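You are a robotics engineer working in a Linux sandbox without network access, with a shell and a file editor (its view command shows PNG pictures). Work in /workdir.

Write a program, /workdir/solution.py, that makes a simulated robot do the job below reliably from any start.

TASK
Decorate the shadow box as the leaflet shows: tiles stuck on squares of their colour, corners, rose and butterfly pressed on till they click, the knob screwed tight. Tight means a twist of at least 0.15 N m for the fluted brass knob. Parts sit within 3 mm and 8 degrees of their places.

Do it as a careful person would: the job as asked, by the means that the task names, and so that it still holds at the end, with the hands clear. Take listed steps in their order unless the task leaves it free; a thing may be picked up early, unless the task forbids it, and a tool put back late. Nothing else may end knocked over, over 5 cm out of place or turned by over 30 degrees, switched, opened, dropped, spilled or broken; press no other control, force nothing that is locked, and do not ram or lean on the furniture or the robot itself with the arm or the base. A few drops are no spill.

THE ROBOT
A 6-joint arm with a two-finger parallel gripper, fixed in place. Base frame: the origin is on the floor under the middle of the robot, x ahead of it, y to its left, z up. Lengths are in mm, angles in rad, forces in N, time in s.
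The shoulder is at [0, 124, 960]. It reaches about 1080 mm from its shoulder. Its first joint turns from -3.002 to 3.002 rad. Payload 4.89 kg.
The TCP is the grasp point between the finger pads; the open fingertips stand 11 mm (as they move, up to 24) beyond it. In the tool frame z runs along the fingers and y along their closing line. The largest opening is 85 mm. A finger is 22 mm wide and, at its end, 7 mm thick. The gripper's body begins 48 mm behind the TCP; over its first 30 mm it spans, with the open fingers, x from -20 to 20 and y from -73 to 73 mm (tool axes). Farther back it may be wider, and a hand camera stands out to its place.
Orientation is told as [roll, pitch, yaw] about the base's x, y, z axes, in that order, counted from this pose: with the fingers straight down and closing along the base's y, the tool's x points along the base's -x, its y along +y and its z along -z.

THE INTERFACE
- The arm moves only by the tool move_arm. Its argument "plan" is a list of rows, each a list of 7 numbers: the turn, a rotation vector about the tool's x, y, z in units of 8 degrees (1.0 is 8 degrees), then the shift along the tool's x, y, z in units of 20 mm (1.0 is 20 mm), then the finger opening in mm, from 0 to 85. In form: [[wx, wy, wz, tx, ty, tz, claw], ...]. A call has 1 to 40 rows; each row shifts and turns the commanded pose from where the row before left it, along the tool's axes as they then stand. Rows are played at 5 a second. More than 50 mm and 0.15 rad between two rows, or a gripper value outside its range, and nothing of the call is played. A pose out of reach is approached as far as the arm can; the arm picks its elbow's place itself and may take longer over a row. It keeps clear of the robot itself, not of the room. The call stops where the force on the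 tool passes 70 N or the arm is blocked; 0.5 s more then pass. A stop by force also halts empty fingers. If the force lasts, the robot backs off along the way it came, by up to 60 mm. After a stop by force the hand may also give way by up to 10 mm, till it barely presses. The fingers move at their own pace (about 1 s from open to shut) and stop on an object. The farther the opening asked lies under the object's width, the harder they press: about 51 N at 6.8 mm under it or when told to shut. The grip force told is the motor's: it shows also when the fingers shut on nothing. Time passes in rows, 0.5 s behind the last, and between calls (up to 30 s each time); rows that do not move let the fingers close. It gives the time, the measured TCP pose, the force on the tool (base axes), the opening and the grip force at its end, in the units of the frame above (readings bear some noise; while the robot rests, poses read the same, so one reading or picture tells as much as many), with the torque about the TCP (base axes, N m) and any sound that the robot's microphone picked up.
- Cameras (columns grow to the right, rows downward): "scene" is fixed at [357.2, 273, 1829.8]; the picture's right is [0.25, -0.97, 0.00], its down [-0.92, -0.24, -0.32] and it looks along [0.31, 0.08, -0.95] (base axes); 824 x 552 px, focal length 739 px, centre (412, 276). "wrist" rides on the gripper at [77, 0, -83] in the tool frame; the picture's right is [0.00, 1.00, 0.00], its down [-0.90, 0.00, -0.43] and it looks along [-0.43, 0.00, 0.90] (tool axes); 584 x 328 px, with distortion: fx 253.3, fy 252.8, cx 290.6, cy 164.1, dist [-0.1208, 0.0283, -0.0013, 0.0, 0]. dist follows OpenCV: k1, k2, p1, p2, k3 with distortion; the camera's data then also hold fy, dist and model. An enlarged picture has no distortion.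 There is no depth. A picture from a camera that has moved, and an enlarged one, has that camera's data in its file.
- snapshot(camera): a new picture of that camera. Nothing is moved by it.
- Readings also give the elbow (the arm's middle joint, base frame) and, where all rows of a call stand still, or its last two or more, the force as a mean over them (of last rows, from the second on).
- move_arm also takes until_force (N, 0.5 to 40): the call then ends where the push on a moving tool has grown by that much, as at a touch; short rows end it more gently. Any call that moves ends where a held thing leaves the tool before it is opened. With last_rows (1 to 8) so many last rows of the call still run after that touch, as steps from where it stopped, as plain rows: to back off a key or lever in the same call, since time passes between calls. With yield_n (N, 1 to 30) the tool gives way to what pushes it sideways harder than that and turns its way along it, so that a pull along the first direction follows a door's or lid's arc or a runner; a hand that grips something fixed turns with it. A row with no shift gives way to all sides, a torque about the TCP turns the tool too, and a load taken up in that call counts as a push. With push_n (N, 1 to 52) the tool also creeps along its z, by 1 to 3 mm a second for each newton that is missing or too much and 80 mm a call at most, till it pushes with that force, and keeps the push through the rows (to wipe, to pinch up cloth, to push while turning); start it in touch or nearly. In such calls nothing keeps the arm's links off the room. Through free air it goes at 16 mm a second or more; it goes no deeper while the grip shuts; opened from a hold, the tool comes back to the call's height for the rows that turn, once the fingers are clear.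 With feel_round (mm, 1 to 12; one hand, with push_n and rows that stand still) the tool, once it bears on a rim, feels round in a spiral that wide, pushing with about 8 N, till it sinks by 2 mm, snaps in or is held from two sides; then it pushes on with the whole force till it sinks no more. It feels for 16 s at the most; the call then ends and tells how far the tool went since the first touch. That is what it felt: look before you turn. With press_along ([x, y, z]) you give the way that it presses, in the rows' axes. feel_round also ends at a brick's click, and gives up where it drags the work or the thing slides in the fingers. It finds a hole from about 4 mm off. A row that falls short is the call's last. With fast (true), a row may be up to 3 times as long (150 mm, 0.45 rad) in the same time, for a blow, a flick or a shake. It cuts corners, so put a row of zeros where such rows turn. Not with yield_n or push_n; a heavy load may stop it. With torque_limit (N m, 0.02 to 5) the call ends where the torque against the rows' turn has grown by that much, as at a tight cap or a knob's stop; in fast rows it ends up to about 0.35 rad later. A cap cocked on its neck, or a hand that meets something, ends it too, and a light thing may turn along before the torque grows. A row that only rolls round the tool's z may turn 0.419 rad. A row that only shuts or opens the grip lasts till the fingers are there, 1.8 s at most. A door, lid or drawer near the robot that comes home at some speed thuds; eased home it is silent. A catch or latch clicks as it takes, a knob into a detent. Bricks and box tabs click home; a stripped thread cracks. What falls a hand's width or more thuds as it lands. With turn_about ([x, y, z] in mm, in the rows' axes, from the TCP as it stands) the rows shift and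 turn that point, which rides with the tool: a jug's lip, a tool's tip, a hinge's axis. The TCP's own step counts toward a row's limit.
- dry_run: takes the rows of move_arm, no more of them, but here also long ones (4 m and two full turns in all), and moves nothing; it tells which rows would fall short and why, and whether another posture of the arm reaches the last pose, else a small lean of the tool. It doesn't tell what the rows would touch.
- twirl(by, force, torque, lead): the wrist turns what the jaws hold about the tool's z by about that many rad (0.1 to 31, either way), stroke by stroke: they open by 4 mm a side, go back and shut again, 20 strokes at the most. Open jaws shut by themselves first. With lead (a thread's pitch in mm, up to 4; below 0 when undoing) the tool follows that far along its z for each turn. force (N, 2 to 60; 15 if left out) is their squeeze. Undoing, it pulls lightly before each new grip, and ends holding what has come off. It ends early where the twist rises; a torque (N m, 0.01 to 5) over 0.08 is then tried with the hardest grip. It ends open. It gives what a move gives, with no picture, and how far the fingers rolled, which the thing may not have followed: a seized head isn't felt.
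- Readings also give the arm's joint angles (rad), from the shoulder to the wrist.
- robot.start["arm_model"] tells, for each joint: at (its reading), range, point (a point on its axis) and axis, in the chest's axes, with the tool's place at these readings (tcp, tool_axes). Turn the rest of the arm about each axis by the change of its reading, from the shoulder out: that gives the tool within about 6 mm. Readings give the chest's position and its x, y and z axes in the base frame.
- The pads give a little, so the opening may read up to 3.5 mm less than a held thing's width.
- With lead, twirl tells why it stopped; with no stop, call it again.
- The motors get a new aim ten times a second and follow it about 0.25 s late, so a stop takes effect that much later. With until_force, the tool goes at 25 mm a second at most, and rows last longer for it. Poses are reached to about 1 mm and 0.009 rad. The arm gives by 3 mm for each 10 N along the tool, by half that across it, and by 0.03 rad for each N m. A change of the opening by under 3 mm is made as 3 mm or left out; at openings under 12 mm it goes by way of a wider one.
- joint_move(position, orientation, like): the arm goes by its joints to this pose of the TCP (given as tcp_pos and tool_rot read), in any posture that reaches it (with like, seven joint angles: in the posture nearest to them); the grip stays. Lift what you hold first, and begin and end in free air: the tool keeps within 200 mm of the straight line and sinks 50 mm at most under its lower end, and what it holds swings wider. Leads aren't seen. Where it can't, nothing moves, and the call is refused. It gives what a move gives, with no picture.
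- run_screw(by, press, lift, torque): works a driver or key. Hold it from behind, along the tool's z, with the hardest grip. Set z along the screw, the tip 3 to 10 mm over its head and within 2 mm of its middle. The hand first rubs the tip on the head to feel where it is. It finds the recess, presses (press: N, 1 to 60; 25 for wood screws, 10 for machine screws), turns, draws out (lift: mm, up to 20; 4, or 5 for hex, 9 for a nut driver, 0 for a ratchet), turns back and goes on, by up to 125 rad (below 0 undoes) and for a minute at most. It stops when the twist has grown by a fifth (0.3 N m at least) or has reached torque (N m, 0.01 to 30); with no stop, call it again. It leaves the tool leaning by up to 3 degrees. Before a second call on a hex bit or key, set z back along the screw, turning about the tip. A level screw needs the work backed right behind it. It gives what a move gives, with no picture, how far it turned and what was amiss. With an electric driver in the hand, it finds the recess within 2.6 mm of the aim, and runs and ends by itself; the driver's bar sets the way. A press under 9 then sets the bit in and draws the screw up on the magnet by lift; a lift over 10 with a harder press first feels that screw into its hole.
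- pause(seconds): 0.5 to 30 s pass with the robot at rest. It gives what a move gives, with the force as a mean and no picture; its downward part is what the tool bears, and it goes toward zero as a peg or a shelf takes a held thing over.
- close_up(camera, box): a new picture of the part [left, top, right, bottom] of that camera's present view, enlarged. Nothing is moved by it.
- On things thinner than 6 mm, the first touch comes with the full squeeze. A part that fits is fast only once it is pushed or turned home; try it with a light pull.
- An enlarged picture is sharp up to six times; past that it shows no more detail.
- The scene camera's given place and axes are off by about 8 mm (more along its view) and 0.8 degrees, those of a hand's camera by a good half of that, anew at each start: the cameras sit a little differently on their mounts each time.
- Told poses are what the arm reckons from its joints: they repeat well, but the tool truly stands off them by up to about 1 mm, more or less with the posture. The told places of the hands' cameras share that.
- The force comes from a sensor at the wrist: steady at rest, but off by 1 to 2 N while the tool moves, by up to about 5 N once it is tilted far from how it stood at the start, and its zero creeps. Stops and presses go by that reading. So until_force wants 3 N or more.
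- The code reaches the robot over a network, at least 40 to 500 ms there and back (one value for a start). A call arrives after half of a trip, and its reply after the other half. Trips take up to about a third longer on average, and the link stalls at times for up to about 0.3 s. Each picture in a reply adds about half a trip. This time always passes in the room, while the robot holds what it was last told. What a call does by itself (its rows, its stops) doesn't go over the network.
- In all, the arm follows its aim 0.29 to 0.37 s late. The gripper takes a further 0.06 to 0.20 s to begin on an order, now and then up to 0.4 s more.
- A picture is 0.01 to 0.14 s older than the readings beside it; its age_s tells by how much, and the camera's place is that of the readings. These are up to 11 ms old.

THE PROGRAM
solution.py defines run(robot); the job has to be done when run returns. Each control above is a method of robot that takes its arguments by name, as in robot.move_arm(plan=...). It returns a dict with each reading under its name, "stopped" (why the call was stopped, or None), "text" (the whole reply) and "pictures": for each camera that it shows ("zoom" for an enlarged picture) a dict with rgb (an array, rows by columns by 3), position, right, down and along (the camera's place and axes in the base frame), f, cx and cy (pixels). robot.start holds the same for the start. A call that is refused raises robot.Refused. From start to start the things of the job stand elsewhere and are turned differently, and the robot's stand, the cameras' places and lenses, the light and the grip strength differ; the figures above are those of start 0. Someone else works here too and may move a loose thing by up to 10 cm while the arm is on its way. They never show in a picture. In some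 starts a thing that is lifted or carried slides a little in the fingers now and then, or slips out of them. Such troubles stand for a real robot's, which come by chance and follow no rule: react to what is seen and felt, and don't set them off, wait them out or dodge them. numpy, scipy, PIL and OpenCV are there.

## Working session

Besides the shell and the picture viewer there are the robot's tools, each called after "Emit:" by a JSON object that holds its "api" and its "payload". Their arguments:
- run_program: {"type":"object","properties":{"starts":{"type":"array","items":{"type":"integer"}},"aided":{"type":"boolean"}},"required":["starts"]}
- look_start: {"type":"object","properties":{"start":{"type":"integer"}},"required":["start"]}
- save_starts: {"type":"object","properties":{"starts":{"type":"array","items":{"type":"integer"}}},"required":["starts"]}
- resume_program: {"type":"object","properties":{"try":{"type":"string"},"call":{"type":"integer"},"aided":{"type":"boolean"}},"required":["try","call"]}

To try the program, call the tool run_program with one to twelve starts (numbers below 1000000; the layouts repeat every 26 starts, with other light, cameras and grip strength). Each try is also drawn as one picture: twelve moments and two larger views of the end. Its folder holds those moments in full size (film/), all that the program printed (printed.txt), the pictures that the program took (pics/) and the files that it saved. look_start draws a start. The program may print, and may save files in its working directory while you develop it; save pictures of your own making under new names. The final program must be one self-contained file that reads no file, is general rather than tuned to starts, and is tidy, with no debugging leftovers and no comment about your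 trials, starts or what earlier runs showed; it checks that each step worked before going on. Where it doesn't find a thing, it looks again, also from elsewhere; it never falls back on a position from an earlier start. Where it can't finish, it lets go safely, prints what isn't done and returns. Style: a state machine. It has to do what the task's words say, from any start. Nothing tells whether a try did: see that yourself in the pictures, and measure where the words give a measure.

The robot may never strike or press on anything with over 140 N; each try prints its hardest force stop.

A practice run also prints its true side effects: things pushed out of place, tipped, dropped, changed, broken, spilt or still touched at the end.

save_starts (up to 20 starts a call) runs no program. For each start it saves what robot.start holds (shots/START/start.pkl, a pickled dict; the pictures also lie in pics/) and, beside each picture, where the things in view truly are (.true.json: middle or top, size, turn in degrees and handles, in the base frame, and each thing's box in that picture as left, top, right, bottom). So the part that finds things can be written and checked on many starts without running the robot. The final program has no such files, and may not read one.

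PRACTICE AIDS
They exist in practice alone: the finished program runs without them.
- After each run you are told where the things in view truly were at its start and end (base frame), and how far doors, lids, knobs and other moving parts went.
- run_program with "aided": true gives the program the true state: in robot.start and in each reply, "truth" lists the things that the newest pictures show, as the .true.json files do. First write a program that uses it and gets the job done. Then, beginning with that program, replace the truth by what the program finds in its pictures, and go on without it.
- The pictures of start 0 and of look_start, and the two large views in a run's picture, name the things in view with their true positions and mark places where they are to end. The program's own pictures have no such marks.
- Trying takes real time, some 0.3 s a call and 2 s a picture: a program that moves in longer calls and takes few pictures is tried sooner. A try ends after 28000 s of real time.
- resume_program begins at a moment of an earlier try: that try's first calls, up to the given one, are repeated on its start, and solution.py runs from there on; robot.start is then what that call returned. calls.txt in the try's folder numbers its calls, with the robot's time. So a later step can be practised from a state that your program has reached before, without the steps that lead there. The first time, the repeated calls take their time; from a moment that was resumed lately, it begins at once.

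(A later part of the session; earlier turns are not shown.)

```bash
cd /workdir; cat src/85* src/90*; cat dev/hook.py
```

```text
# ---------------------------------------------------------------- handling

TOUCH = 4.0
DRAGGING = 5.0
STICKING = 3.5  # a harder press rubs sideways and tears the glue
CLICKING = (16.0, 30.0, 42.0, 54.0)
TIGHT = 0.25
THREAD_PITCH = 1.0


def squared_up(kind, held):
    """A part's pose in the tool's frame once the pads have centred it, and turned it if it is long."""
    if kind is TRIM:
        held = slid(held, TIP * UP, np.r_[0, 0, 0, -np.arctan(held[1, 0] / held[1, 1]) * held[:3, 2]])
    return shifted(held, (0, -held[1, 3], 0))


class Hand:
    """Takes, carries and fastens one part at a time."""

    def __init__(self, robot, arm, planner):
        self.robot = robot
        self.arm = arm
        self.planner = planner
        self.kind = None
        self.held = None  # the part's pose in the tool's frame

    @property
    def holding(self):
        return self.held is not None and abs(self.arm.width - self.kind.width) < 5

    @property
    def load(self):
        return apply(self.held, self.kind.shape.corners) if self.holding else NOTHING

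    def height_over(self, seat):
        return (self.arm.pose @ self.held)[2, 3] - seat[2, 3]

    def carry(self, tool):
        self.arm.move(*self.planner.route(tool, self.load))

    def reach_for(self, tool, opening):
        self.arm.claw = opening
        self.carry(tool @ frame((0, 0, -HOVER)))
        self.arm.approach(tool @ frame((0, 0, -24)))

    def take(self, kind, tool, pose):
        """Goes the last of the way to a part that lies in this pose, shuts the fingers and lifts."""
        arm = self.arm
        arm.settle(tool @ frame((0, 0, -20)), 0.5)
        if arm.feel(20 * tool[:3, 2], 2 * TOUCH, step=2.5):
            if (tool[:3, 3] - arm.pose[:3, 3]) @ tool[:3, 2] > 3:
                raise Setback(f"the fingers met something on the way to the {kind.name}")
            arm.move(shifted(arm.aim, 0.8 * UP))
        arm.rest()
        self.kind, self.held = kind, squared_up(kind, inverse(arm.pose) @ pose)
        arm.grip(kind.width - 10)
        if not self.holding:
            raise Setback(f"the fingers did not get the {kind.name}")
        self.lift()

    def drag(self, tool, point, step):
        """Sets the shut fingertips on a point of a part and slides it along."""
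        arm = self.arm
        arm.grip(0)
        self.carry(shifted(tool, 15 * UP))
        arm.tare()
        if not arm.feel(-30 * UP, TOUCH, step=1.5):
            raise Setback("the fingertips met nothing")
        arm.bear(DRAGGING)
        arm.play([slid(arm.aim, point, step * share) for share in np.linspace(0, 1, 24)],
                 push_n=DRAGGING, press_along=(-arm.aim[2, :3]).tolist())
        arm.move(self.planner.above(arm.aim, 30), step=6.0)

    def lift(self):
        """Lifts the held part; one that turns out to be fast on the box is left there."""
        arm = self.arm
        if self.planner.bench.over_box(arm.pose[:3, 3]) and arm.feel(12 * UP, TOUCH + max(arm.force[2], 0)):
            self.let_go()
            raise Setback(f"the {self.kind.name} is caught on the box")
        arm.move(self.planner.above(arm.aim, 30), step=10.0)

    def let_go(self, back=HOVER):
        arm = self.arm
        self.held = None
        arm.grip(max(arm.claw, arm.width + 2 * GAP))
        arm.move(self.planner.above(arm.aim @ frame((0, 0, -back)), 0), step=12.0)

    def lay_down(self):
        """Lays the part on level ground and tells its pose there."""
        tool = self.planner.resting_place(self.kind, self.held)
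        self.carry(shifted(tool, 35 * UP))
        self.arm.approach(shifted(tool, 10 * UP))
        self.arm.feel(-20 * UP, TOUCH, step=1.2)
        pose = self.arm.pose @ self.held
        self.let_go()
        return pose

    def put_on(self, seat, entry):
        """Lowers the part over its pin or stud, and feels for the hole if need be."""
        arm = self.arm
        highest = entry - 3 if self.kind is KNOB else 4
        self.lower_onto(seat, entry)
        if self.height_over(seat) > highest:
            arm.rest(push_n=10, feel_round=5)
            arm.bear(TOUCH)
        if self.height_over(seat) > highest:
            raise Setback(f"the {self.kind.name} does not go down to its seat")

    def set_tile(self, seat):
        """Sets a tile on its square. The touch tells how far it has slid along the camera's line of sight."""
        self.lower_onto(seat)
        height, sight = self.height_over(seat), self.held[:3, 3] - MOUNT[:3, 3]
        if height > 6:
            raise Setback(f"the {self.kind.name} does not go down to its square")
        miss = (seat - self.arm.pose @ shifted(self.held, sight * height / sight[2]))[:3, 3]
        if np.linalg.norm(miss) > 1.3:
            self.lower_onto(shifted(seat, miss))

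    def lower_onto(self, seat, entry=0.0):
        """Lowers the part till it is borne; a mere brush with a pin does not count."""
        arm = self.arm
        tool = seat @ inverse(self.held)
        arm.approach(shifted(tool, (entry + 18) * UP))
        arm.settle(shifted(tool, max(entry + 4, 11) * UP))
        arm.tare()
        arm.heard = ""
        for _ in range(4):
            if not arm.feel(-(self.height_over(seat) + 6) * UP, TOUCH, step=0.9):
                raise Setback(f"the {self.kind.name} met nothing where the box should be")
            arm.rest()
            if arm.force[2] > 2 or self.height_over(seat) < 3:
                break
        arm.bear(1.5 * TOUCH)

    @property
    def clicked(self):
        return "snap" in self.arm.heard or "click" in self.arm.heard

    def press_home(self):
        """Presses harder and harder, till the last push or a click."""
        for push in CLICKING:
            self.arm.bear(push)
            if self.clicked:
                return
        self.arm.rest(4)

    def press_with_fingertips(self, seat):
        """Presses on the part that was just let go, and tells by how much it then stands too high."""
        arm = self.arm
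        arm.grip(0)
        axes = swing(arm.aim[:3, 2], -UP) @ arm.aim[:3, :3]
        tool = frame(apply(seat, (self.kind.shape.height + tip_length(0)) * UP), axes)
        arm.approach(shifted(tool, 13 * UP))
        arm.tare()
        arm.feel(-11 * UP, TOUCH, step=1.5)
        arm.rest()
        arm.bear(STICKING)
        arm.rest(4)
        if arm.pose[2, 3] < tool[2, 3] - 4:
            raise Setback(f"the {self.kind.name} is not under the fingertips")
        if self.kind in CLICKS:
            self.press_home()
        excess = arm.pose[2, 3] - tool[2, 3]
        arm.move(self.planner.above(arm.aim, 30), step=5.0)
        arm.grip(70)
        return excess

    def twirl(self, turns, **options):
        arm = self.arm
        reply = arm.read(self.robot.twirl(by=2 * np.pi * turns, lead=np.sign(turns) * THREAD_PITCH, **options))
        arm.aim, arm.claw = arm.pose, arm.width
        return reply

    def screw(self):
        """Turns the knob down its stud till the twist is there."""
        self.arm.bear(TOUCH / 2)
        for _ in range(5):
            if "rose to the torque" in self.twirl(3, force=20, torque=TIGHT)["text"]:
                return
        raise Setback("the knob does not get tight")

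    def screw_again(self, tool):
        """Backs a knob that has jammed off by two turns, and turns it down anew."""
        self.arm.claw = KNOB.width + 2 * GAP
        self.arm.approach(tool)
        self.twirl(-2, force=50)
        self.arm.grip(KNOB.width - 10)
        self.screw()


# ---------------------------------------------------------------- the job

PATIENCE = 130  # states gone through for one place before giving up
SURE = 2.0  # the score of a part that the robot itself has just put somewhere
ORNAMENT_SIDE = ((-70, 330), (130, 330))
TILE_SIDE = ((130, -300), (-70, -300))
ELSEWHERE = ((-60, 0), (-40, 450), (240, -340), (240, 330))


class State(Enum):
    FIND_BOX = auto()
    SURVEY = auto()
    CHOOSE = auto()
    SEARCH = auto()
    LOCATE = auto()
    DRAG = auto()
    PICK = auto()
    LAY_DOWN = auto()
    AIM = auto()
    FASTEN = auto()
    PRESS = auto()
    RESCREW = auto()
    CHECK = auto()
    RECOVER = auto()
    LEAVE = auto()
    DONE = auto()


class Job:
    """The state machine: each state is a method that gives the next state."""

    def __init__(self, robot):
        self.robot = robot
        self.arm = Arm(robot)
        self.bench = Bench(np.eye(4), np.eye(4))
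        self.planner = Planner(self.arm, self.bench)
        self.eyes = Eyes(robot, self.arm, self.bench, self.planner)
        self.hand = Hand(robot, self.arm, self.planner)
        self.part = self.place = self.way_round = self.last_grip = None
        self.effort = 0
        self.searches = 0
        self.troubles = []

    def run(self):
        state = State.FIND_BOX
        while state is not State.DONE:
            self.effort += 1
            if self.effort > PATIENCE:
                state = State.LEAVE
            try:
                state = getattr(self, state.name.lower())()
            except (Setback, self.robot.Refused) as why:
                print(f"{state.name}: {why}")
                state = State.DONE if state is State.LEAVE else State.RECOVER
        missing = [place.kind.name for place in self.bench.places if not place.done]
        print(f"Not done: {', '.join(missing) or 'anything'}." if missing or not self.bench.places
              else "The box is decorated.")

    @property
    def seat(self):
        """The pose that the present part is to have."""
        return self.bench.box @ self.way_round

    def open_places(self, kind=None):
        """The empty places of the leaflet's present step."""
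        places = [place for place in self.bench.places if not place.done]
        return [place for place in places if place.step == places[0].step and kind in (None, place.kind)]

    def trouble_with(self, part):
        """How often an attempt at this part, as it now lies, has failed."""
        changes = [difference(other.pose, part.pose) for other in self.troubles if other.kind is part.kind]
        if part.kind is TRIM:
            changes = [change for change in changes if abs(wrap(change[5], np.pi)) < 0.2]
        return sum(np.linalg.norm(change[:2]) < 15 for change in changes)

    def find_box(self):
        self.eyes.find_box()
        colours = self.eyes.study_box()
        self.eyes.study_boards()
        self.bench.places = leaflet(colours)
        return State.SURVEY

    def survey(self):
        for x, y in ORNAMENT_SIDE + TILE_SIDE:
            self.eyes.survey(apply(self.bench.desk, (x, y, 0)))
        return State.CHOOSE

    def choose(self):
        self.part = None
        if not self.open_places():
            return State.LEAVE
        parts = [part for part in self.bench.loose if self.open_places(part.kind) and self.trouble_with(part) < 4]
        if not parts:
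            return State.SEARCH
        self.part = max(parts, key=lambda part: part.score - 0.3 * self.trouble_with(part))
        return State.LOCATE

    def search(self):
        sides = TILE_SIDE + ELSEWHERE + ORNAMENT_SIDE
        looks = list(product((0, 1.4, -1.4), sides if self.open_places()[0].kind.tile else sides[::-1]))
        if self.searches == len(looks):
            print(f"No {self.open_places()[0].kind.name} is to be found.")
            return State.LEAVE
        turn, (x, y) = looks[self.searches]
        self.searches += 1
        self.eyes.survey(apply(self.bench.desk, (x, y, 0)), turn, {place.kind for place in self.open_places()})
        return State.CHOOSE

    def locate(self):
        self.arm.claw = 85.0
        self.eyes.locate(self.part, (0, 1.6, -1.6, 2.8)[self.trouble_with(self.part)])
        return State.PICK

    def drag(self):
        part = self.part
        tool, point, step = self.planner.drag(part)
        self.hand.drag(tool, point, step)
        part.pose, part.score = slid(part.pose, point, step), SURE
        return State.CHOOSE

    def pick(self):
        part, kind = self.part, self.part.kind
        tool = self.planner.grasp(part, self.open_places(kind))
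        if tool is None:
            return State.DRAG
        opening = opening_for(kind, inverse(tool) @ part.pose)
        self.hand.reach_for(tool, opening)
        seen, agreement = self.eyes.glance(*kind.face, part.pose, turns=kind.symmetry <= 4)
        if agreement < 0.5 or np.linalg.norm(seen[:3, 3] - part.pose[:3, 3]) > 3:
            raise Setback(f"the {kind.name} is not where it was")
        self.hand.take(kind, seen @ inverse(part.pose) @ tool, seen)
        self.bench.loose.remove(part)
        level = tilt_of(part.pose) < (0.13 if part.score == SURE else 0.01)
        askew = opening > kind.width + 3 * GAP
        return State.AIM if kind.tile or level and not askew else State.LAY_DOWN

    def lay_down(self):
        self.bench.loose.append(Part(self.part.kind, self.hand.lay_down(), SURE))
        return State.CHOOSE

    def aim(self):
        hand, kind, fixed = self.hand, self.part.kind, self.bench.fixed()
        options = [(cost, seat, place) for place in self.open_places(kind)
                   for cost, seat in self.planner.seatings(place, hand.held, fixed)]
        if not options or lean_of(hand.held) > STRAIGHT:
            return State.LAY_DOWN
        _, self.way_round, self.place = min(options, key=lambda option: option[0])
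        tool = self.seat @ inverse(hand.held)
        hand.carry(self.planner.above(tool @ frame((0, 32, 0) if kind is TRIM else (-18, 0, 0)), 55))
        box = self.eyes.box_near(self.place)
        if box is None:
            self.eyes.find_box_again(hand.load)
            return State.AIM
        self.bench.box = self.eyes.box_by_mark(box, self.place)
        held, agreement = self.eyes.in_hand(kind, hand.held)
        if agreement < 0.5:
            raise Setback(f"the {kind.name} has slid in the fingers")
        hand.held = held
        return State.FASTEN

    def fasten(self):
        hand, kind = self.hand, self.part.kind
        if kind.tile:
            hand.set_tile(self.seat)
        else:
            hand.put_on(self.seat, self.place.entry)
        if kind is KNOB:
            hand.screw()
        elif kind in CLICKS:
            hand.press_home()
            self.arm.bear(TOUCH)
        self.part.pose, self.last_grip = self.seat, self.arm.pose
        if kind is TRIM or kind in CLICKS and hand.clicked:
            hand.let_go()
            return State.CHECK
        hand.let_go(kind.shape.height - kind.floor + 12)
        return State.PRESS

    def press(self):
        hand, kind = self.hand, self.part.kind
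        excess = hand.press_with_fingertips(self.seat)
        if kind in CLICKS and not hand.clicked:
            raise Setback(f"the {kind.name} does not click")
        if excess > 2.8 and kind is KNOB:
            return State.RESCREW
        if excess > 2.8:
            raise Setback(f"the {kind.name} stands too high")
        return State.CHECK

    def rescrew(self):
        self.effort += PATIENCE // 3
        self.hand.screw_again(self.last_grip)
        self.hand.let_go()
        return State.PRESS

    def check(self):
        kind = self.part.kind
        box = self.eyes.box_near(self.place)
        if box is None:
            self.eyes.find_box_again(NOTHING)
        else:
            self.bench.box = box
        seen, agreement = self.eyes.on_seat(kind, self.seat)
        error = difference(seen, self.seat)
        off = np.linalg.norm(error[:3]) > (2.3 if kind.tile else 4) or abs(error[5]) > np.radians(7)
        if off or agreement < 0.2:
            if agreement > 0.3:
                self.bench.loose.append(Part(kind, seen, SURE))
                self.part = None
            raise Setback(f"the {kind.name} does not sit in its place")
        self.place.done = True
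        self.effort = self.searches = 0
        return State.CHOOSE

    def recover(self):
        arm, hand, part = self.arm, self.hand, self.part
        if not self.bench.places:
            return State.FIND_BOX
        if part is not None:
            last_seen = part.pose if hand.held is None else arm.pose @ hand.held
            if hand.holding:
                hand.lift()
                self.lay_down()
            else:
                self.troubles.append(Part(part.kind, part.pose))
                hand.let_go()
            self.part, arm.claw = None, 85.0
            self.eyes.survey(last_seen[:3, 3], lost={place.kind for place in self.open_places()})
        return State.CHOOSE

    def leave(self):
        arm, hand = self.arm, self.hand
        if hand.holding:
            try:
                hand.lay_down()
            except Setback:
                arm.feel((self.bench.desk[2, 3] - arm.pose[2, 3]) * UP, TOUCH, step=3.0)
        hand.let_go()
        if self.bench.places:
            over_front = apply(self.bench.desk, (-120, 0, 280))
            arm.move(*self.planner.route(arm.kinematics.pose(over_front, -UP, 0)))
        return State.DONE


def run(robot):
    Job(robot).run()

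# ---- development hooks
import pickle,time,traceback
np.set_printoptions(precision=2,suppress=True,linewidth=200)
_L=open('log.txt','w')
def log(*a): print(*a,file=_L,flush=True)
_T={}; _T0=time.time(); CAP=5400
class Spy:
    def __init__(s,r): s._r=r; s.start=r.start; s.Refused=r.Refused; s.n=0; s.truth=r.start.get('truth',[]); s.verbose=False
    def __getattr__(s,name):
        def call(**k):
            t0=time.time(); o=getattr(s._r,name)(**k); s.n+=1; _T[name]=_T.get(name,0)+time.time()-t0
            if o.get('pictures'): s.truth=o.get('truth',[])
            opt={a:round(float(b),2) for a,b in k.items() if a not in('plan','camera','box','press_along')}
            extra=[l for l in o['text'].split('\n') if l.split(':')[0] not in ('clock','tcp_pos','tool_rot','ft_force','moment','grip_width','gripper_force','joint angles','elbow','chest position','chest axes','mean force','truth',"joints allow a turn about the tool's z of") and 'picture' not in l and l.strip()]
            if name not in('close_up','snapshot') and (set(opt)-{'until_force'} or (o['stopped'] and 'was asked' not in o['text']) or 'heard' in o['text'].lower() or s.verbose):
                log(f'   #{s.n} {name}',opt,'z%.1f'%o['tcp_pos'][2],'F',o.get('mean force',o['ft_force']),'M',o['moment'],'w',o['grip_width'],' | '.join(extra)[:300])
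            return o
        return call
_FITS=[]
def _pk(p): return dict(told=p.told,pose=p.pose,f=p.f,centre=p.centre,rgb=cv2.imencode('.png',np.uint8(np.clip(p.rgb,0,255)))[1],hidden=np.packbits(p.hidden))
def _wrap(owner,name,after):
    get=(lambda:owner[name]) if isinstance(owner,dict) else (lambda:getattr(owner,name)); f=get()
    def g(*a,**k):
        r=f(*a,**k); after(r,*a,**k); return r
    owner.__setitem__(name,g) if isinstance(owner,dict) else setattr(owner,name,g)
_NAMES={id(v):k for k,v in list(globals().items()) if isinstance(v,Shape)}
def _near(p):
    t=min(SPY.truth,key=lambda t:np.linalg.norm(p-t.get('centre',[0,0,0])),default=None)
    return t if t and np.linalg.norm(p-t.get('centre',[0,0,0]))<25 else None
def _vs(shape,pose):
    p=apply(pose,(TILE_SHAPE if shape is TILE_TOP else shape).middle); t=_near(p)
    return ('| truth d %s yaw %.1f tilt %s'%(p-t['centre'],np.degrees(wrap(yaw_of(pose)-np.radians(t['yaw']),np.pi/2 if shape is TILE_TOP else 2*np.pi)),t['tilt']) if t else ''),t
def _fit(r,shape,views,pose,freedom,*a,**k):
    if len(views)==1:
        d=difference(r[0],pose); R=views[0].picture.tool[:3,:3]; s,t=_vs(shape,r[0]) if shape not in (PIN,DOT) else ('',None)
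        log(f'   fit[{len(_FITS)}] #{SPY.n}',_NAMES[id(shape)],'agree %.2f'%r[1],'d(tool)',d[:3]@R,np.degrees(d[3:]@R).round(1),s)
        _FITS.append(dict(shape=_NAMES[id(shape)],pics=[_pk(v.picture) for v in views],guess=pose,pose=r[0],agree=r[1],truth=t,freedom=freedom,colours=views[0].colours))
def _rest(r,kind,views,guess,ground):
    s,t=_vs(kind.shape,r[0]); log(f'   locate[{len(_FITS)}] #{SPY.n}',kind.name,'agree %.2f'%r[1],r[0][:3,3].round(1),'yaw %.0f tilt %.1f'%(np.degrees(yaw_of(r[0])),np.degrees(tilt_of(r[0]))),s)
    _FITS.append(dict(shape=_NAMES[id(kind.face[0])],kind=kind.name,pics=[_pk(v.picture) for v in views],guess=guess,pose=r[0],agree=r[1],truth=t,colours=kind.face[1]))
_wrap(globals(),'fit',_fit); _wrap(globals(),'resting_pose',_rest)
_wrap(View,'__init__',lambda r,s,p,c:setattr(s,'colours',c))
_wrap(Eyes,'survey',lambda r,s,*a,**k:log(f'   survey #{SPY.n}',' '.join('%s(%.0f,%.0f)%.2f'%(p.kind.name[:4],*apply(inverse(s.bench.desk),p.pose[:3,3])[:2],p.score) for p in s.bench.loose)))
_wrap(globals(),'calibrate',lambda r,v,h:log('   calibrate',len(v),r[0][:3,3],r[1][:3,3],'yaw %.2f rms %.2f'%(np.degrees(yaw_of(r[1])),r[2])))
_wrap(globals(),'find_boards',lambda r,*a,**k:log('   boards %.2f'%r[0],r[1][:3,3],'%.1f'%np.degrees(yaw_of(r[1]))))
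_SNAPS={}
def _snap(j):
    b=j.bench; a=j.arm
    _SNAPS[SPY.n]=pickle.dumps(dict(desk=b.desk,box=b.box,colours=[p.kind.colours[0] for p in b.places[:10]],done=[p.done for p in b.places],loose=[(p.kind.name,p.pose,p.score) for p in b.loose],heaps=b.heaps,C=j.eyes.camera.correction,white=j.eyes.camera.white,arm={k:getattr(a,k) for k in('bias','bias_samples','aim','claw')},reply={k:v for k,v in a.reply.items() if k!='pictures'},lens={k:(v if k!='rgb' else v.shape) for k,v in j.eyes.camera.lens.items()}))
def _restore(robot):
    import glob
    r,n=open('/workdir/dev/resume.txt').read().split(); d=pickle.load(open(glob.glob(f'/workdir/runs/{r}*/data.pkl')[0],'rb')); s=pickle.loads(d['snaps'][int(n)])
    robot.start=dict(d['start'],pictures=dict(wrist=dict(s['lens'],rgb=np.zeros(s['lens']['rgb'])))); robot.n=int(n)
    j=Job(robot); b=j.bench; b.desk,b.box,b.heaps=s['desk'],s['box'],s['heaps']; b.places=leaflet(s['colours'])
    for p,x in zip(b.places,s['done']): p.done=x
    b.loose=[Part([k for k in KINDS if k.name==n][0],p,sc) for n,p,sc in s['loose']]
    j.eyes.camera.correction,j.eyes.camera.white=s['C'],s['white']; j.arm.read(s['reply']); j.arm.__dict__.update(s['arm'])
    j.find_box=lambda:State.CHOOSE
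    return j
def _save(job):
    b=job.bench
    pickle.dump(dict(fits=_FITS,desk=b.desk,box=b.box,C=job.eyes.camera.correction,white=job.eyes.camera.white,heaps=b.heaps,snaps=_SNAPS,start={k:v for k,v in job.robot.start.items() if k!='pictures'}),open('data.pkl','wb'))
def _state(name):
    f=getattr(Job,name)
    def g(s):
        if name=='choose': _snap(s)
        if time.time()-_T0>CAP: raise RuntimeError('real time cap')
        if name not in('choose','check','pick'): log(('' if name=='locate' else '  ')+name.upper(),f'#{SPY.n}',s.part.kind.name if s.part and name=='locate' else '')
        try: return f(s)
        except Exception as e: log('  !!',name,repr(e),'w',s.arm.width); raise
    setattr(Job,name,g)
for _s in State:
    if _s is not State.DONE: _state(_s.name.lower())
_wrap(Planner,'grasp',lambda r,s,p,pl,*a:r is not None and log('   grasp open',opening_for(p.kind,inverse(r)@p.pose),'lean %.0f tooltilt %.0f roll %.1f slack %.0f'%(np.degrees(lean_of(inverse(r)@p.pose)),180-np.degrees(tilt_of(r)),s.kinematics.roll(r),s.kinematics.slack(r))))
_wrap(Planner,'drag',lambda r,s,p:log('   drag tooltilt %.0f'%(180-np.degrees(tilt_of(r[0]))),r[2],'to',slid(p.pose,*r[1:])[:3,3]))
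_wrap(Hand,'take',lambda r,s,*a:log('   took w',s.arm.width,s.held[:3,3]))
_wrap(Hand,'lower_onto',lambda r,s,seat,e=0:log('   put_on',(s.arm.pose@s.held-seat)[:3,3],'F',s.arm.force))
_wrap(Hand,'press_with_fingertips',lambda r,s,*a:log('   press_on %.2f'%r))
_wrap(Arm,'bear',lambda r,s,f:(f>7 or f==STICKING) and log('   bear',f,s.force,'z %.1f'%s.pose[2,3]))
def run(robot):
    global SPY
    SPY=robot=Spy(robot); job=_restore(robot) if robot.start['clock']>1 else Job(robot); t0=time.time()
    try: job.run()
    except Exception: log(traceback.format_exc()); print('crash')
    log('real',time.time()-t0,_T,'cpu',time.process_time()); _save(job)
    try: _score(job)
    except Exception: log(traceback.format_exc())
def _truths(job,box,spots):
    ts={}
    for xy in spots:
        job.eyes.camera.look(apply(box,(*xy,0)),60)
        for t in SPY.truth:
            if 'centre' in t: ts[(t['name'],*t['centre'])]=t
    return list(ts.values())
def _score(job):
    if 'truth' not in job.robot.start: return
    b=job.bench; arm=job.arm; K=arm.kinematics; box=b.box; arm.claw=85
    arm.move(*job.planner.route(job.planner.vantages(box[:3,3],420)[0]))
    ts=_truths(job,box,[(0,0),(-103,-60),(60,-103),(0,110)]); tb=[t for t in ts if 'gessoed' in t['name']][0]
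    box=frame((*tb['centre'][:2],tb['foot_top_z'][0]+36),yaw=yaw_of(box) if abs(wrap(yaw_of(box)-np.radians(tb['yaw'])))<0.0095 else np.radians(tb['yaw'])); out=[]; bad=[]
    for p in b.places:
        s=box@p.seat; m=apply(s,p.kind.shape.middle); c=[t for t in ts if p.kind.name.split()[0] in t['name']]
        t=min(c,key=lambda t:np.linalg.norm(m-t['centre']),default=None)
        if not t: continue
        e=np.linalg.norm(m-t['centre']); y=np.degrees(wrap(yaw_of(s)-np.radians(t['yaw']),2*np.pi/p.kind.symmetry))*(p.kind.symmetry<5)
        out.append('%s %.1f/%.0f/%d'%(p.kind.name[:4],e,y,t['tilt']))
        if e>2.2 or abs(y)>5 or t['tilt']>3: bad.append(out[-1])
    log('SCORE',' '.join(out)); print('SCORE',bad or 'ok')
    if TILT and not bad and all(p.done for p in b.places):
        out=[]
        for p,g in _GRIPS.items():
            tool=b.box@g; job.hand.reach_for(tool,p.kind.width+9); arm.settle(shifted(tool,3*UP)); arm.approach(shifted(tool,0.5*UP)); arm.tare(); arm.grip(p.kind.width-3); arm.heard=''
            arm.bear(-3.5) if False else [arm.play([shifted(arm.aim,0.5*UP)]*3) for k in range(9) if arm.force[2]>-1.8]
            out.append('%s %.1f%s'%(p.kind.name[:4],arm.force[2],arm.heard)); arm.bear(2); job.hand.let_go()
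        print('PULL',*out)
        tool=min([box@frame((103,0,5),rotation(UP*(k+.5)*np.pi)@np.diag([-1,1,-1])) for k in range(2)],key=lambda t:abs(K.roll(t)))
        arm.claw=70; job.hand.carry(shifted(tool,60*UP)); arm.move(tool,step=10); arm.grip(30); held=inverse(tool)@box
        up=shifted(box,170*UP-130*b.desk[:3,0]); arm.move(shifted(tool,60*UP),up@inverse(held),step=10)
        arm.play([up@frame(axes=rotation(unit([1,-1,0])*np.radians(a)))@inverse(held) for a in [*range(0,51,3),*[51]*6,*range(51,-1,-3)]])
        arm.move(shifted(tool,60*UP),shifted(tool,15*UP),step=10); arm.feel(-25*UP,8); arm.grip(70); arm.move(shifted(tool,60*UP)); arm.claw=85
        arm.move(*job.planner.route(job.planner.vantages(box[:3,3],420)[0]))
        ts=_truths(job,box,[(-103,-60),(60,-103)]); tb=[t for t in ts if 'gessoed' in t['name']][0]; box=frame((*tb['centre'][:2],tb['foot_top_z'][0]+36),yaw=np.radians(tb['yaw']))
        print('TILT',[round(min(np.linalg.norm(apply(box@p.seat,(0,0,4.5))-t['centre']) for t in ts)) for p in b.places if p.kind.tile])
_GRIPS={}
_wrap(Job,'fasten',lambda r,s:s.part.kind in CLICKS and _GRIPS.__setitem__(s.place,inverse(s.bench.box)@s.last_grip))
TILT=True
```

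```bash
cd /workdir; ls runs | tail -30; cat dev/brief.sh dev/pics.py dev/sub.py dev/build.sh dev/lib.py dev/ov.py; sed -n '/def ways_out/,/def drag/p' src/75*
```

```text
032_start142
032_start169
033_start142
033_start169
033_start175
033_start194
033_start195
033_start201
034_start142
034_start169
034_start175
034_start201
035_start181
035_start182
035_start184
035_start185
035_start186
035_start187
035_start188
035_start189
035_start190
035_start191
035_start192
035_start196
036_start187
036_start213
036_start220
036_start221
036_start227
036_start239
# brief.sh RUN from to
sed -n "${2:-1},${3:-400}p" /workdir/runs/$1/log.txt | grep -v "survey #\|BOX_TOP\|PIN agree\|  bear \|boards\|calibrate" | sed 's/d(tool)//; s/ agree//; s/_SHAPE//; s/  */ /g; s/Setback//; s/| truth d/|/' | cut -c1-${4:-140}
exec(open('/workdir/dev/lib.py').read())
size=int(sys.argv[1]); ims=[];names=[]
for a in sys.argv[2:]:
    r,idx=a.split(':')
    for i in idx.split(','):
        im=cv2.imread(picfile(r,i))[...,::-1]; h,w=im.shape[:2]
        ims.append(cv2.resize(np.ascontiguousarray(im[:,(w-h)//2:(w+h)//2]),(size,size),interpolation=cv2.INTER_AREA)); names.append(f'{r[-3:]} {i}')
montage(ims,'tmp/a.png',1500//size,0,names)
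def sub(f,*pairs):
    import glob
    f=glob.glob('/workdir/src/'+f+'*')[0] if f[0].isdigit() else f
    s=open(f).read()
    for a,b in zip(pairs[::2],pairs[1::2]):
        if isinstance(a,tuple):
            i=s.index(a[0]); j=s.index(a[1],i+1) if a[1] else len(s); s=s[:i]+b+s[j:]
        else:
            assert a in s,(f,a); s=s.replace(a,b)
    open(f,'w').write(s)
cd /workdir; cat src/*.py dev/hook.py > solution.py; python -m py_compile solution.py && echo built
import glob,sys,pickle,time,json
sys.path.insert(0,'/workdir/dev')
from pk import montage,load
for _f in sorted(glob.glob('/workdir/src/*.py')): exec(compile(open(_f).read(),_f,'exec'))
np.set_printoptions(precision=2,suppress=True,linewidth=170)
def D(s): return pickle.load(open(glob.glob(f'/workdir/runs/00[89]_start{s}/data.pkl')[0],'rb'))
def white_of(d):
    p=Picture(d['pics'].get('cal0_0') or d['pics']['cal0'],d['C']); pts=np.array([(a*sx,b*sy,0) for a,b in ((90,90),(95,118),(118,95)) for sx in(1,-1) for sy in (1,-1)])
    px=p.project(apply(d['B'],pts)); c=np.median(sample(blur(p.rgb,2),px[p.shows(px)][None])[0],0); return c/c[1]
def overlay(view,shape,pose,crop=1.25,size=230,gain=1.3):
    p=view.picture; im=np.uint8(np.clip(p.rgb*gain,0,255)); c=p.project(apply(pose,shape.middle)); r=crop*shape.radius*p.scale_at(apply(pose,shape.middle)); k=size/2/r
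    M=np.array([[k,0,size/2-k*c[0]],[0,k,size/2-k*c[1]]]); im=cv2.warpAffine(im,M,(size,size),flags=cv2.INTER_CUBIC)
    pts,n,px,w=view.edges(shape,pose,0.3)
    for q,ww in zip(p.project(apply(pose,pts)),w):
        q=M@[*q,1]; cv2.circle(im,(int(q[0]*8),int(q[1]*8)),4,(0,255,0) if ww>0.5 else (255,0,0),-1,cv2.LINE_AA,3)
    return im
def unpk(q):
    p=Picture.__new__(Picture); p.__dict__.update(q); p.rgb=np.float32(cv2.imdecode(q['rgb'],1)); p.hidden=np.unpackbits(q['hidden'])[:p.rgb[...,0].size].reshape(p.rgb.shape[:2]); return p
def RUN(r): return pickle.load(open(glob.glob(f'/workdir/runs/{r}*/data.pkl')[0],'rb'))
def views_of(f): return [View(unpk(q),f['colours']) for q in f['pics']]
def setup(r,at=None):
    d=RUN(r); n=max(k for k in d['snaps'] if at is None or k<=at); s=pickle.loads(d['snaps'][n])
    class R: start=d['start']
    arm=Arm(R); arm.read(s['reply']); arm.__dict__.update(s['arm']); b=Bench(s['desk'],s['box']); b.heaps=s['heaps']; b.places=leaflet([c if c in TILES else 'pink' for c in (s['colours']+['pink']*10)[:10]])
    for p,x in zip(b.places,s['done']): p.done=x
    b.loose=[Part([k for k in KINDS if k.name==n][0],p,sc) for n,p,sc in s['loose']]
    return d,arm,b,Planner(arm,b)
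def picfile(r,call):
    calls=[int(l.split()[0]) for l in open(f'/workdir/runs/{r}/calls.txt') if 'close_up' in l]
    files=sorted(glob.glob(f'/workdir/runs/{r}/pics/*_zoom.png'),key=lambda f:int(f.split('/')[-1].split('_')[0]))
    return files[int(np.argmin(abs(np.array(calls)-int(call))))]
exec(open('/workdir/dev/lib.py').read())
d=RUN(sys.argv[1]); size=int(sys.argv[2]); ims=[];names=[]
for i in map(int,sys.argv[3:]):
    f=d['fits'][i]
    for v in views_of(f):
        v.picture.rgb[v.picture.hidden>0]+=np.float32([0,0,40])
        ims.append(overlay(v,globals()[f['shape']],f['pose'],1.5,size,1.2)); names.append(f"{i} {f['agree']:.2f}")
montage(ims,'tmp/a.png',1500//size,0,names)
    def ways_out(self, part, obstacles):
        """The steps that would take a part onto open ground where the fingers get at it."""
        kind, crowded = part.kind, self.bench.crowded(2, without=part)
        some_grips = [(shifted(grip, rise * UP), hand_points(opening_for(kind, inverse(grip))))
                      for _, grip, rise in grips(kind)[::1 + len(grips(kind)) // 120]]
        shifts, turns = np.arange(-75, 76, 15), np.arange(-1.5, 1.6, 0.3) if kind is TRIM else [0]
        steps = grid(shifts, shifts, [0], [0], [0], turns)
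        poses = [nudged(part.pose, step) for step in steps]
        return steps[[obstacles.overlap(kind.shape, pose) < 0.05 and self.bench.on_table(pose[:3, 3], 25)
                      and any(self.free(pose @ grip, crowded, hand) for grip, hand in some_grips) for pose in poses]]

    def drag(self, part):
```

```bash
cd /workdir; d=$(ls -d runs/035*184*); echo $d; ls $d; tail -90 $d/log.txt | cut -c1-260
```

```text
runs/035_start184
calls.txt
data.pkl
film
film.png
log.txt
pics
printed.txt
solution.py
  RECOVER #667 
   survey #671 rose(-116,370)0.87 keyh(167,315)0.86 knob(-19,208)0.84 butt(44,333)0.84 corn(-85,268)0.55
  SEARCH #671 
   survey #673 rose(-116,370)0.87 keyh(167,315)0.86 knob(-19,208)0.84 butt(44,333)0.84 corn(-85,268)0.55
  SEARCH #673 
   survey #675 rose(-116,370)0.87 keyh(167,315)0.86 knob(-19,208)0.84 butt(44,333)0.84 corn(-85,268)0.55
  SEARCH #675 
   survey #677 rose(-116,370)0.87 keyh(168,315)0.86 butt(43,331)0.86 knob(-20,208)0.84 corn(-86,241)0.44
LOCATE #677 corner
   locate[123] #681 corner agree 0.33 [503.1 611.5 721.6] yaw -168 tilt 0.0 | truth d [ -0.33  -7.8  -16.86] yaw 0.7 tilt 0
  !! locate Setback('no corner lies where one seemed to') w 85.1
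  RECOVER #681 
   survey #685 rose(-116,370)0.87 keyh(168,315)0.86 butt(44,333)0.84 knob(-20,207)0.84 corn(-83,243)0.56
LOCATE #685 corner
   locate[124] #689 corner agree 0.76 [504.  617.5 738.5] yaw -170 tilt 0.0 | truth d [ 0.37 -1.62 -0.03] yaw -0.7 tilt 0
   grasp open 24.0 lean 0 tooltilt 0 roll 0.1 slack 166
   fit[125] #692 CORNER_SHAPE agree 0.80 d(tool) [0.05 0.48 0.  ] [-0.  -0.   0.9] | truth d [-0.1  -1.2  -0.03] yaw -1.6 tilt 0
  !! pick Setback('the fingers met something on the way to the corner') w 23.7
  RECOVER #694 
   survey #698 rose(-116,370)0.88 keyh(168,315)0.86 butt(44,333)0.84 knob(-20,207)0.84 corn(-86,270)0.55
  SEARCH #698 
   survey #700 rose(-118,369)0.88 keyh(166,315)0.87 butt(44,332)0.85 knob(-20,207)0.79 knob(125,344)0.59 corn(-86,267)0.52
  SEARCH #700 
   survey #702 rose(-118,369)0.88 butt(42,333)0.87 keyh(167,315)0.86 knob(-20,207)0.79 corn(-86,267)0.52 corn(369,446)0.44
LOCATE #702 corner
   locate[126] #706 corner agree 0.39 [963.8 838.1 728.6] yaw -90 tilt 0.0 
  !! locate Setback('no corner lies where one seemed to') w 85.1
  RECOVER #706 
   survey #710 rose(-118,369)0.88 butt(42,333)0.87 keyh(167,315)0.86 knob(-20,207)0.79 corn(-86,267)0.52
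  SEARCH #710 
   survey #712 rose(-118,369)0.88 butt(42,333)0.87 keyh(167,315)0.86 knob(-20,207)0.79 corn(-86,267)0.52 corn(372,-236)0.47
LOCATE #712 corner
   #714 move_arm {} z961.3 F [-21.7, 0.42, 8.71] M [-0.12, -0.33, -0.13] w 85.8 stops so far: 1, the hardest at 136 N | stopped in row 5: the force on the tool passed its limit at 136 N (the readings are from after the stop); the commanded pose is now the meas
  !! locate Setback('the arm did not get there (stopped in row 5: the force on the tool passed its limit at 136 N (the readings are from after the stop); the commanded pose is now the measured one)') w 85.8
  RECOVER #714 
   survey #718 rose(-118,369)0.88 butt(42,333)0.87 keyh(167,315)0.86 knob(-20,207)0.79 corn(-86,267)0.52
  SEARCH #718 
  !! search Setback('the arm did not get there (it fell short)') w 85.1
  RECOVER #719 
  SEARCH #719 
   survey #721 rose(-118,369)0.88 butt(42,333)0.87 keyh(167,315)0.86 knob(-20,207)0.79 corn(-86,267)0.52
  SEARCH #721 
   survey #723 rose(-118,369)0.88 butt(42,333)0.87 keyh(167,315)0.86 knob(-20,207)0.79 corn(-86,267)0.52
  SEARCH #723 
   survey #725 rose(-118,369)0.88 butt(42,333)0.87 keyh(167,315)0.86 knob(-20,207)0.79 corn(370,-253)0.55 corn(-86,267)0.52
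LOCATE #725 corner
   #728 move_arm {} z955.8 F [-54.54, -1.84, -3.46] M [-0.17, -0.38, -0.13] w 81.9 stops so far: 2, the hardest at 211 N | stopped in row 22: the force on the tool passed its limit at 211 N (the readings are from after the stop); the commanded pose is now the 
  !! locate Setback('the arm did not get there (stopped in row 22: the force on the tool passed its limit at 211 N (the readings are from after the stop); the commanded pose is now the measured one)') w 81.9
  RECOVER #728 
   survey #732 rose(-118,369)0.88 butt(42,333)0.87 keyh(167,315)0.86 knob(-20,207)0.79 corn(-86,267)0.52
  SEARCH #732 
   survey #734 keyh(168,315)0.89 butt(43,334)0.87 rose(-118,370)0.86 knob(-20,207)0.79 corn(370,266)0.46
LOCATE #734 corner
   locate[127] #738 corner agree 0.17 [953.3 595.5 743.3] yaw 6 tilt 35.1 
  !! locate Setback('no corner lies where one seemed to') w 85.1
  RECOVER #738 
   survey #742 keyh(168,315)0.89 butt(43,334)0.87 rose(-118,370)0.86 knob(-20,207)0.79 corn(371,413)0.48 knob(188,410)0.48
LOCATE #742 corner
   locate[128] #746 corner agree 0.38 [964.  804.2 729.1] yaw -90 tilt 0.0 
  !! locate Setback('no corner lies where one seemed to') w 85.1
  RECOVER #746 
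   survey #750 keyh(168,315)0.89 butt(43,334)0.87 rose(-118,370)0.86 knob(-20,207)0.79 knob(188,410)0.48
  SEARCH #750 
   survey #752 keyh(169,314)0.88 rose(-117,370)0.87 butt(44,333)0.85 knob(-19,209)0.85 knob(125,335)0.57 corn(-86,268)0.55 knob(188,410)0.48
  SEARCH #752 
   survey #754 keyh(167,315)0.89 butt(42,334)0.88 rose(-117,370)0.87 knob(-19,209)0.85 corn(-86,268)0.55 knob(188,410)0.48 corn(371,303)0.44
LOCATE #754 corner
   locate[129] #758 corner agree 0.16 [964.  619.8 727.4] yaw 12 tilt 0.0 
  !! locate Setback('no corner lies where one seemed to') w 85.1
  RECOVER #758 
   survey #762 keyh(167,315)0.89 butt(42,334)0.88 rose(-117,370)0.87 knob(-19,209)0.85 corn(-86,268)0.55 knob(188,410)0.48
  SEARCH #762 
   survey #764 keyh(167,315)0.89 butt(42,334)0.88 rose(-117,370)0.87 knob(-19,209)0.85 corn(-86,268)0.55 knob(188,410)0.48
  SEARCH #764 
   survey #766 rose(-116,370)0.90 keyh(167,315)0.89 butt(44,333)0.88 knob(-19,209)0.85 knob(124,338)0.59 corn(-86,268)0.55 knob(188,410)0.48
  SEARCH #766 
   survey #768 rose(-116,370)0.90 keyh(167,315)0.89 butt(44,333)0.88 knob(-19,209)0.85 knob(124,338)0.59 corn(-86,268)0.55 knob(188,410)0.48
  SEARCH #768 
   survey #770 rose(-116,370)0.90 keyh(167,315)0.89 butt(44,333)0.88 knob(-19,209)0.85 knob(124,338)0.59 corn(-86,268)0.55 knob(188,410)0.48
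  SEARCH #770 
   survey #772 rose(-116,370)0.90 keyh(167,315)0.89 butt(44,333)0.88 knob(-19,209)0.85 knob(124,338)0.59 corn(-86,268)0.55 knob(188,410)0.48 corn(71,-215)0.43
LOCATE #772 corner
   locate[130] #776 corner agree 0.32 [616.4 131.7 737. ] yaw -90 tilt 0.0 
  !! locate Setback('no corner lies where one seemed to') w 85.1
  RECOVER #776 
   survey #780 rose(-116,370)0.90 keyh(167,315)0.89 butt(44,333)0.88 knob(-19,209)0.85 knob(124,338)0.59 corn(-86,268)0.55 knob(188,410)0.48
  SEARCH #780 
  LEAVE #780 
real 1345.1839878559113 {'snapshot': 0.5450987815856934, 'move_arm': 990.0690891742706, 'close_up': 90.70095992088318} cpu 191.294244792
SCORE teal 1.1/-0/0 pink 1.5/1/0 teal 1.3/-0/0 pink 1.1/-0/0 teal 1.6/-0/0 pink 1.1/-0/0 teal 0.9/1/0 pink 0.8/-0/0 teal 1.0/1/0 pink 0.8/-0/0 corn 128.3/80/8 corn 0.8/1/0 corn 0.7/-0/0 corn 195.3/-10/8 keyh 305.1/130/6
```

```bash
cd /workdir; d=runs/035_start184; sed -n '712,716p;726,730p' $d/calls.txt | cut -c1-400; ls $d/film; cat $d/printed.txt | tail -20 | cut -c1-200
```

```text
712 1326.8 s close_up
713 1338.9 s move_arm
714 1340.4 s move_arm
715 1341.6 s move_arm
716 1343.6 s move_arm
726 1386.1 s move_arm
727 1386.2 s close_up
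728 1391.7 s move_arm
729 1393.7 s move_arm
730 1395.7 s move_arm
00_0s.png
01_47s.png
02_99s.png
03_140s.png
04_226s.png
05_351s.png
06_541s.png
07_705s.png
08_870s.png
09_1019s.png
10_1262s.png
11_1546s.png
LOCATE: no corner lies where one seemed to
PICK: the fingers met something on the way to the corner
LOCATE: no corner lies where one seemed to
PICK: the fingers met something on the way to the corner
LOCATE: no corner lies where one seemed to
PICK: the fingers met something on the way to the corner
PICK: the fingers met something on the way to the corner
LOCATE: no corner lies where one seemed to
PICK: the fingers met something on the way to the corner
LOCATE: no corner lies where one seemed to
LOCATE: the arm did not get there (stopped in row 5: the force on the tool passed its limit at 136 N (the readings are from after the stop); the commanded pose is now the measured one)
SEARCH: the arm did not get there (it fell short)
LOCATE: the arm did not get there (stopped in row 22: the force on the tool passed its limit at 211 N (the readings are from after the stop); the commanded pose is now the measured one)
LOCATE: no corner lies where one seemed to
LOCATE: no corner lies where one seemed to
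LOCATE: no corner lies where one seemed to
LOCATE: no corner lies where one seemed to
No corner is to be found.
Not done: corner, corner, keyhole trim, knob, rose, butterfly.
SCORE ['corn 128.3/80/8', 'corn 195.3/-10/8', 'keyh 305.1/130/6']
```

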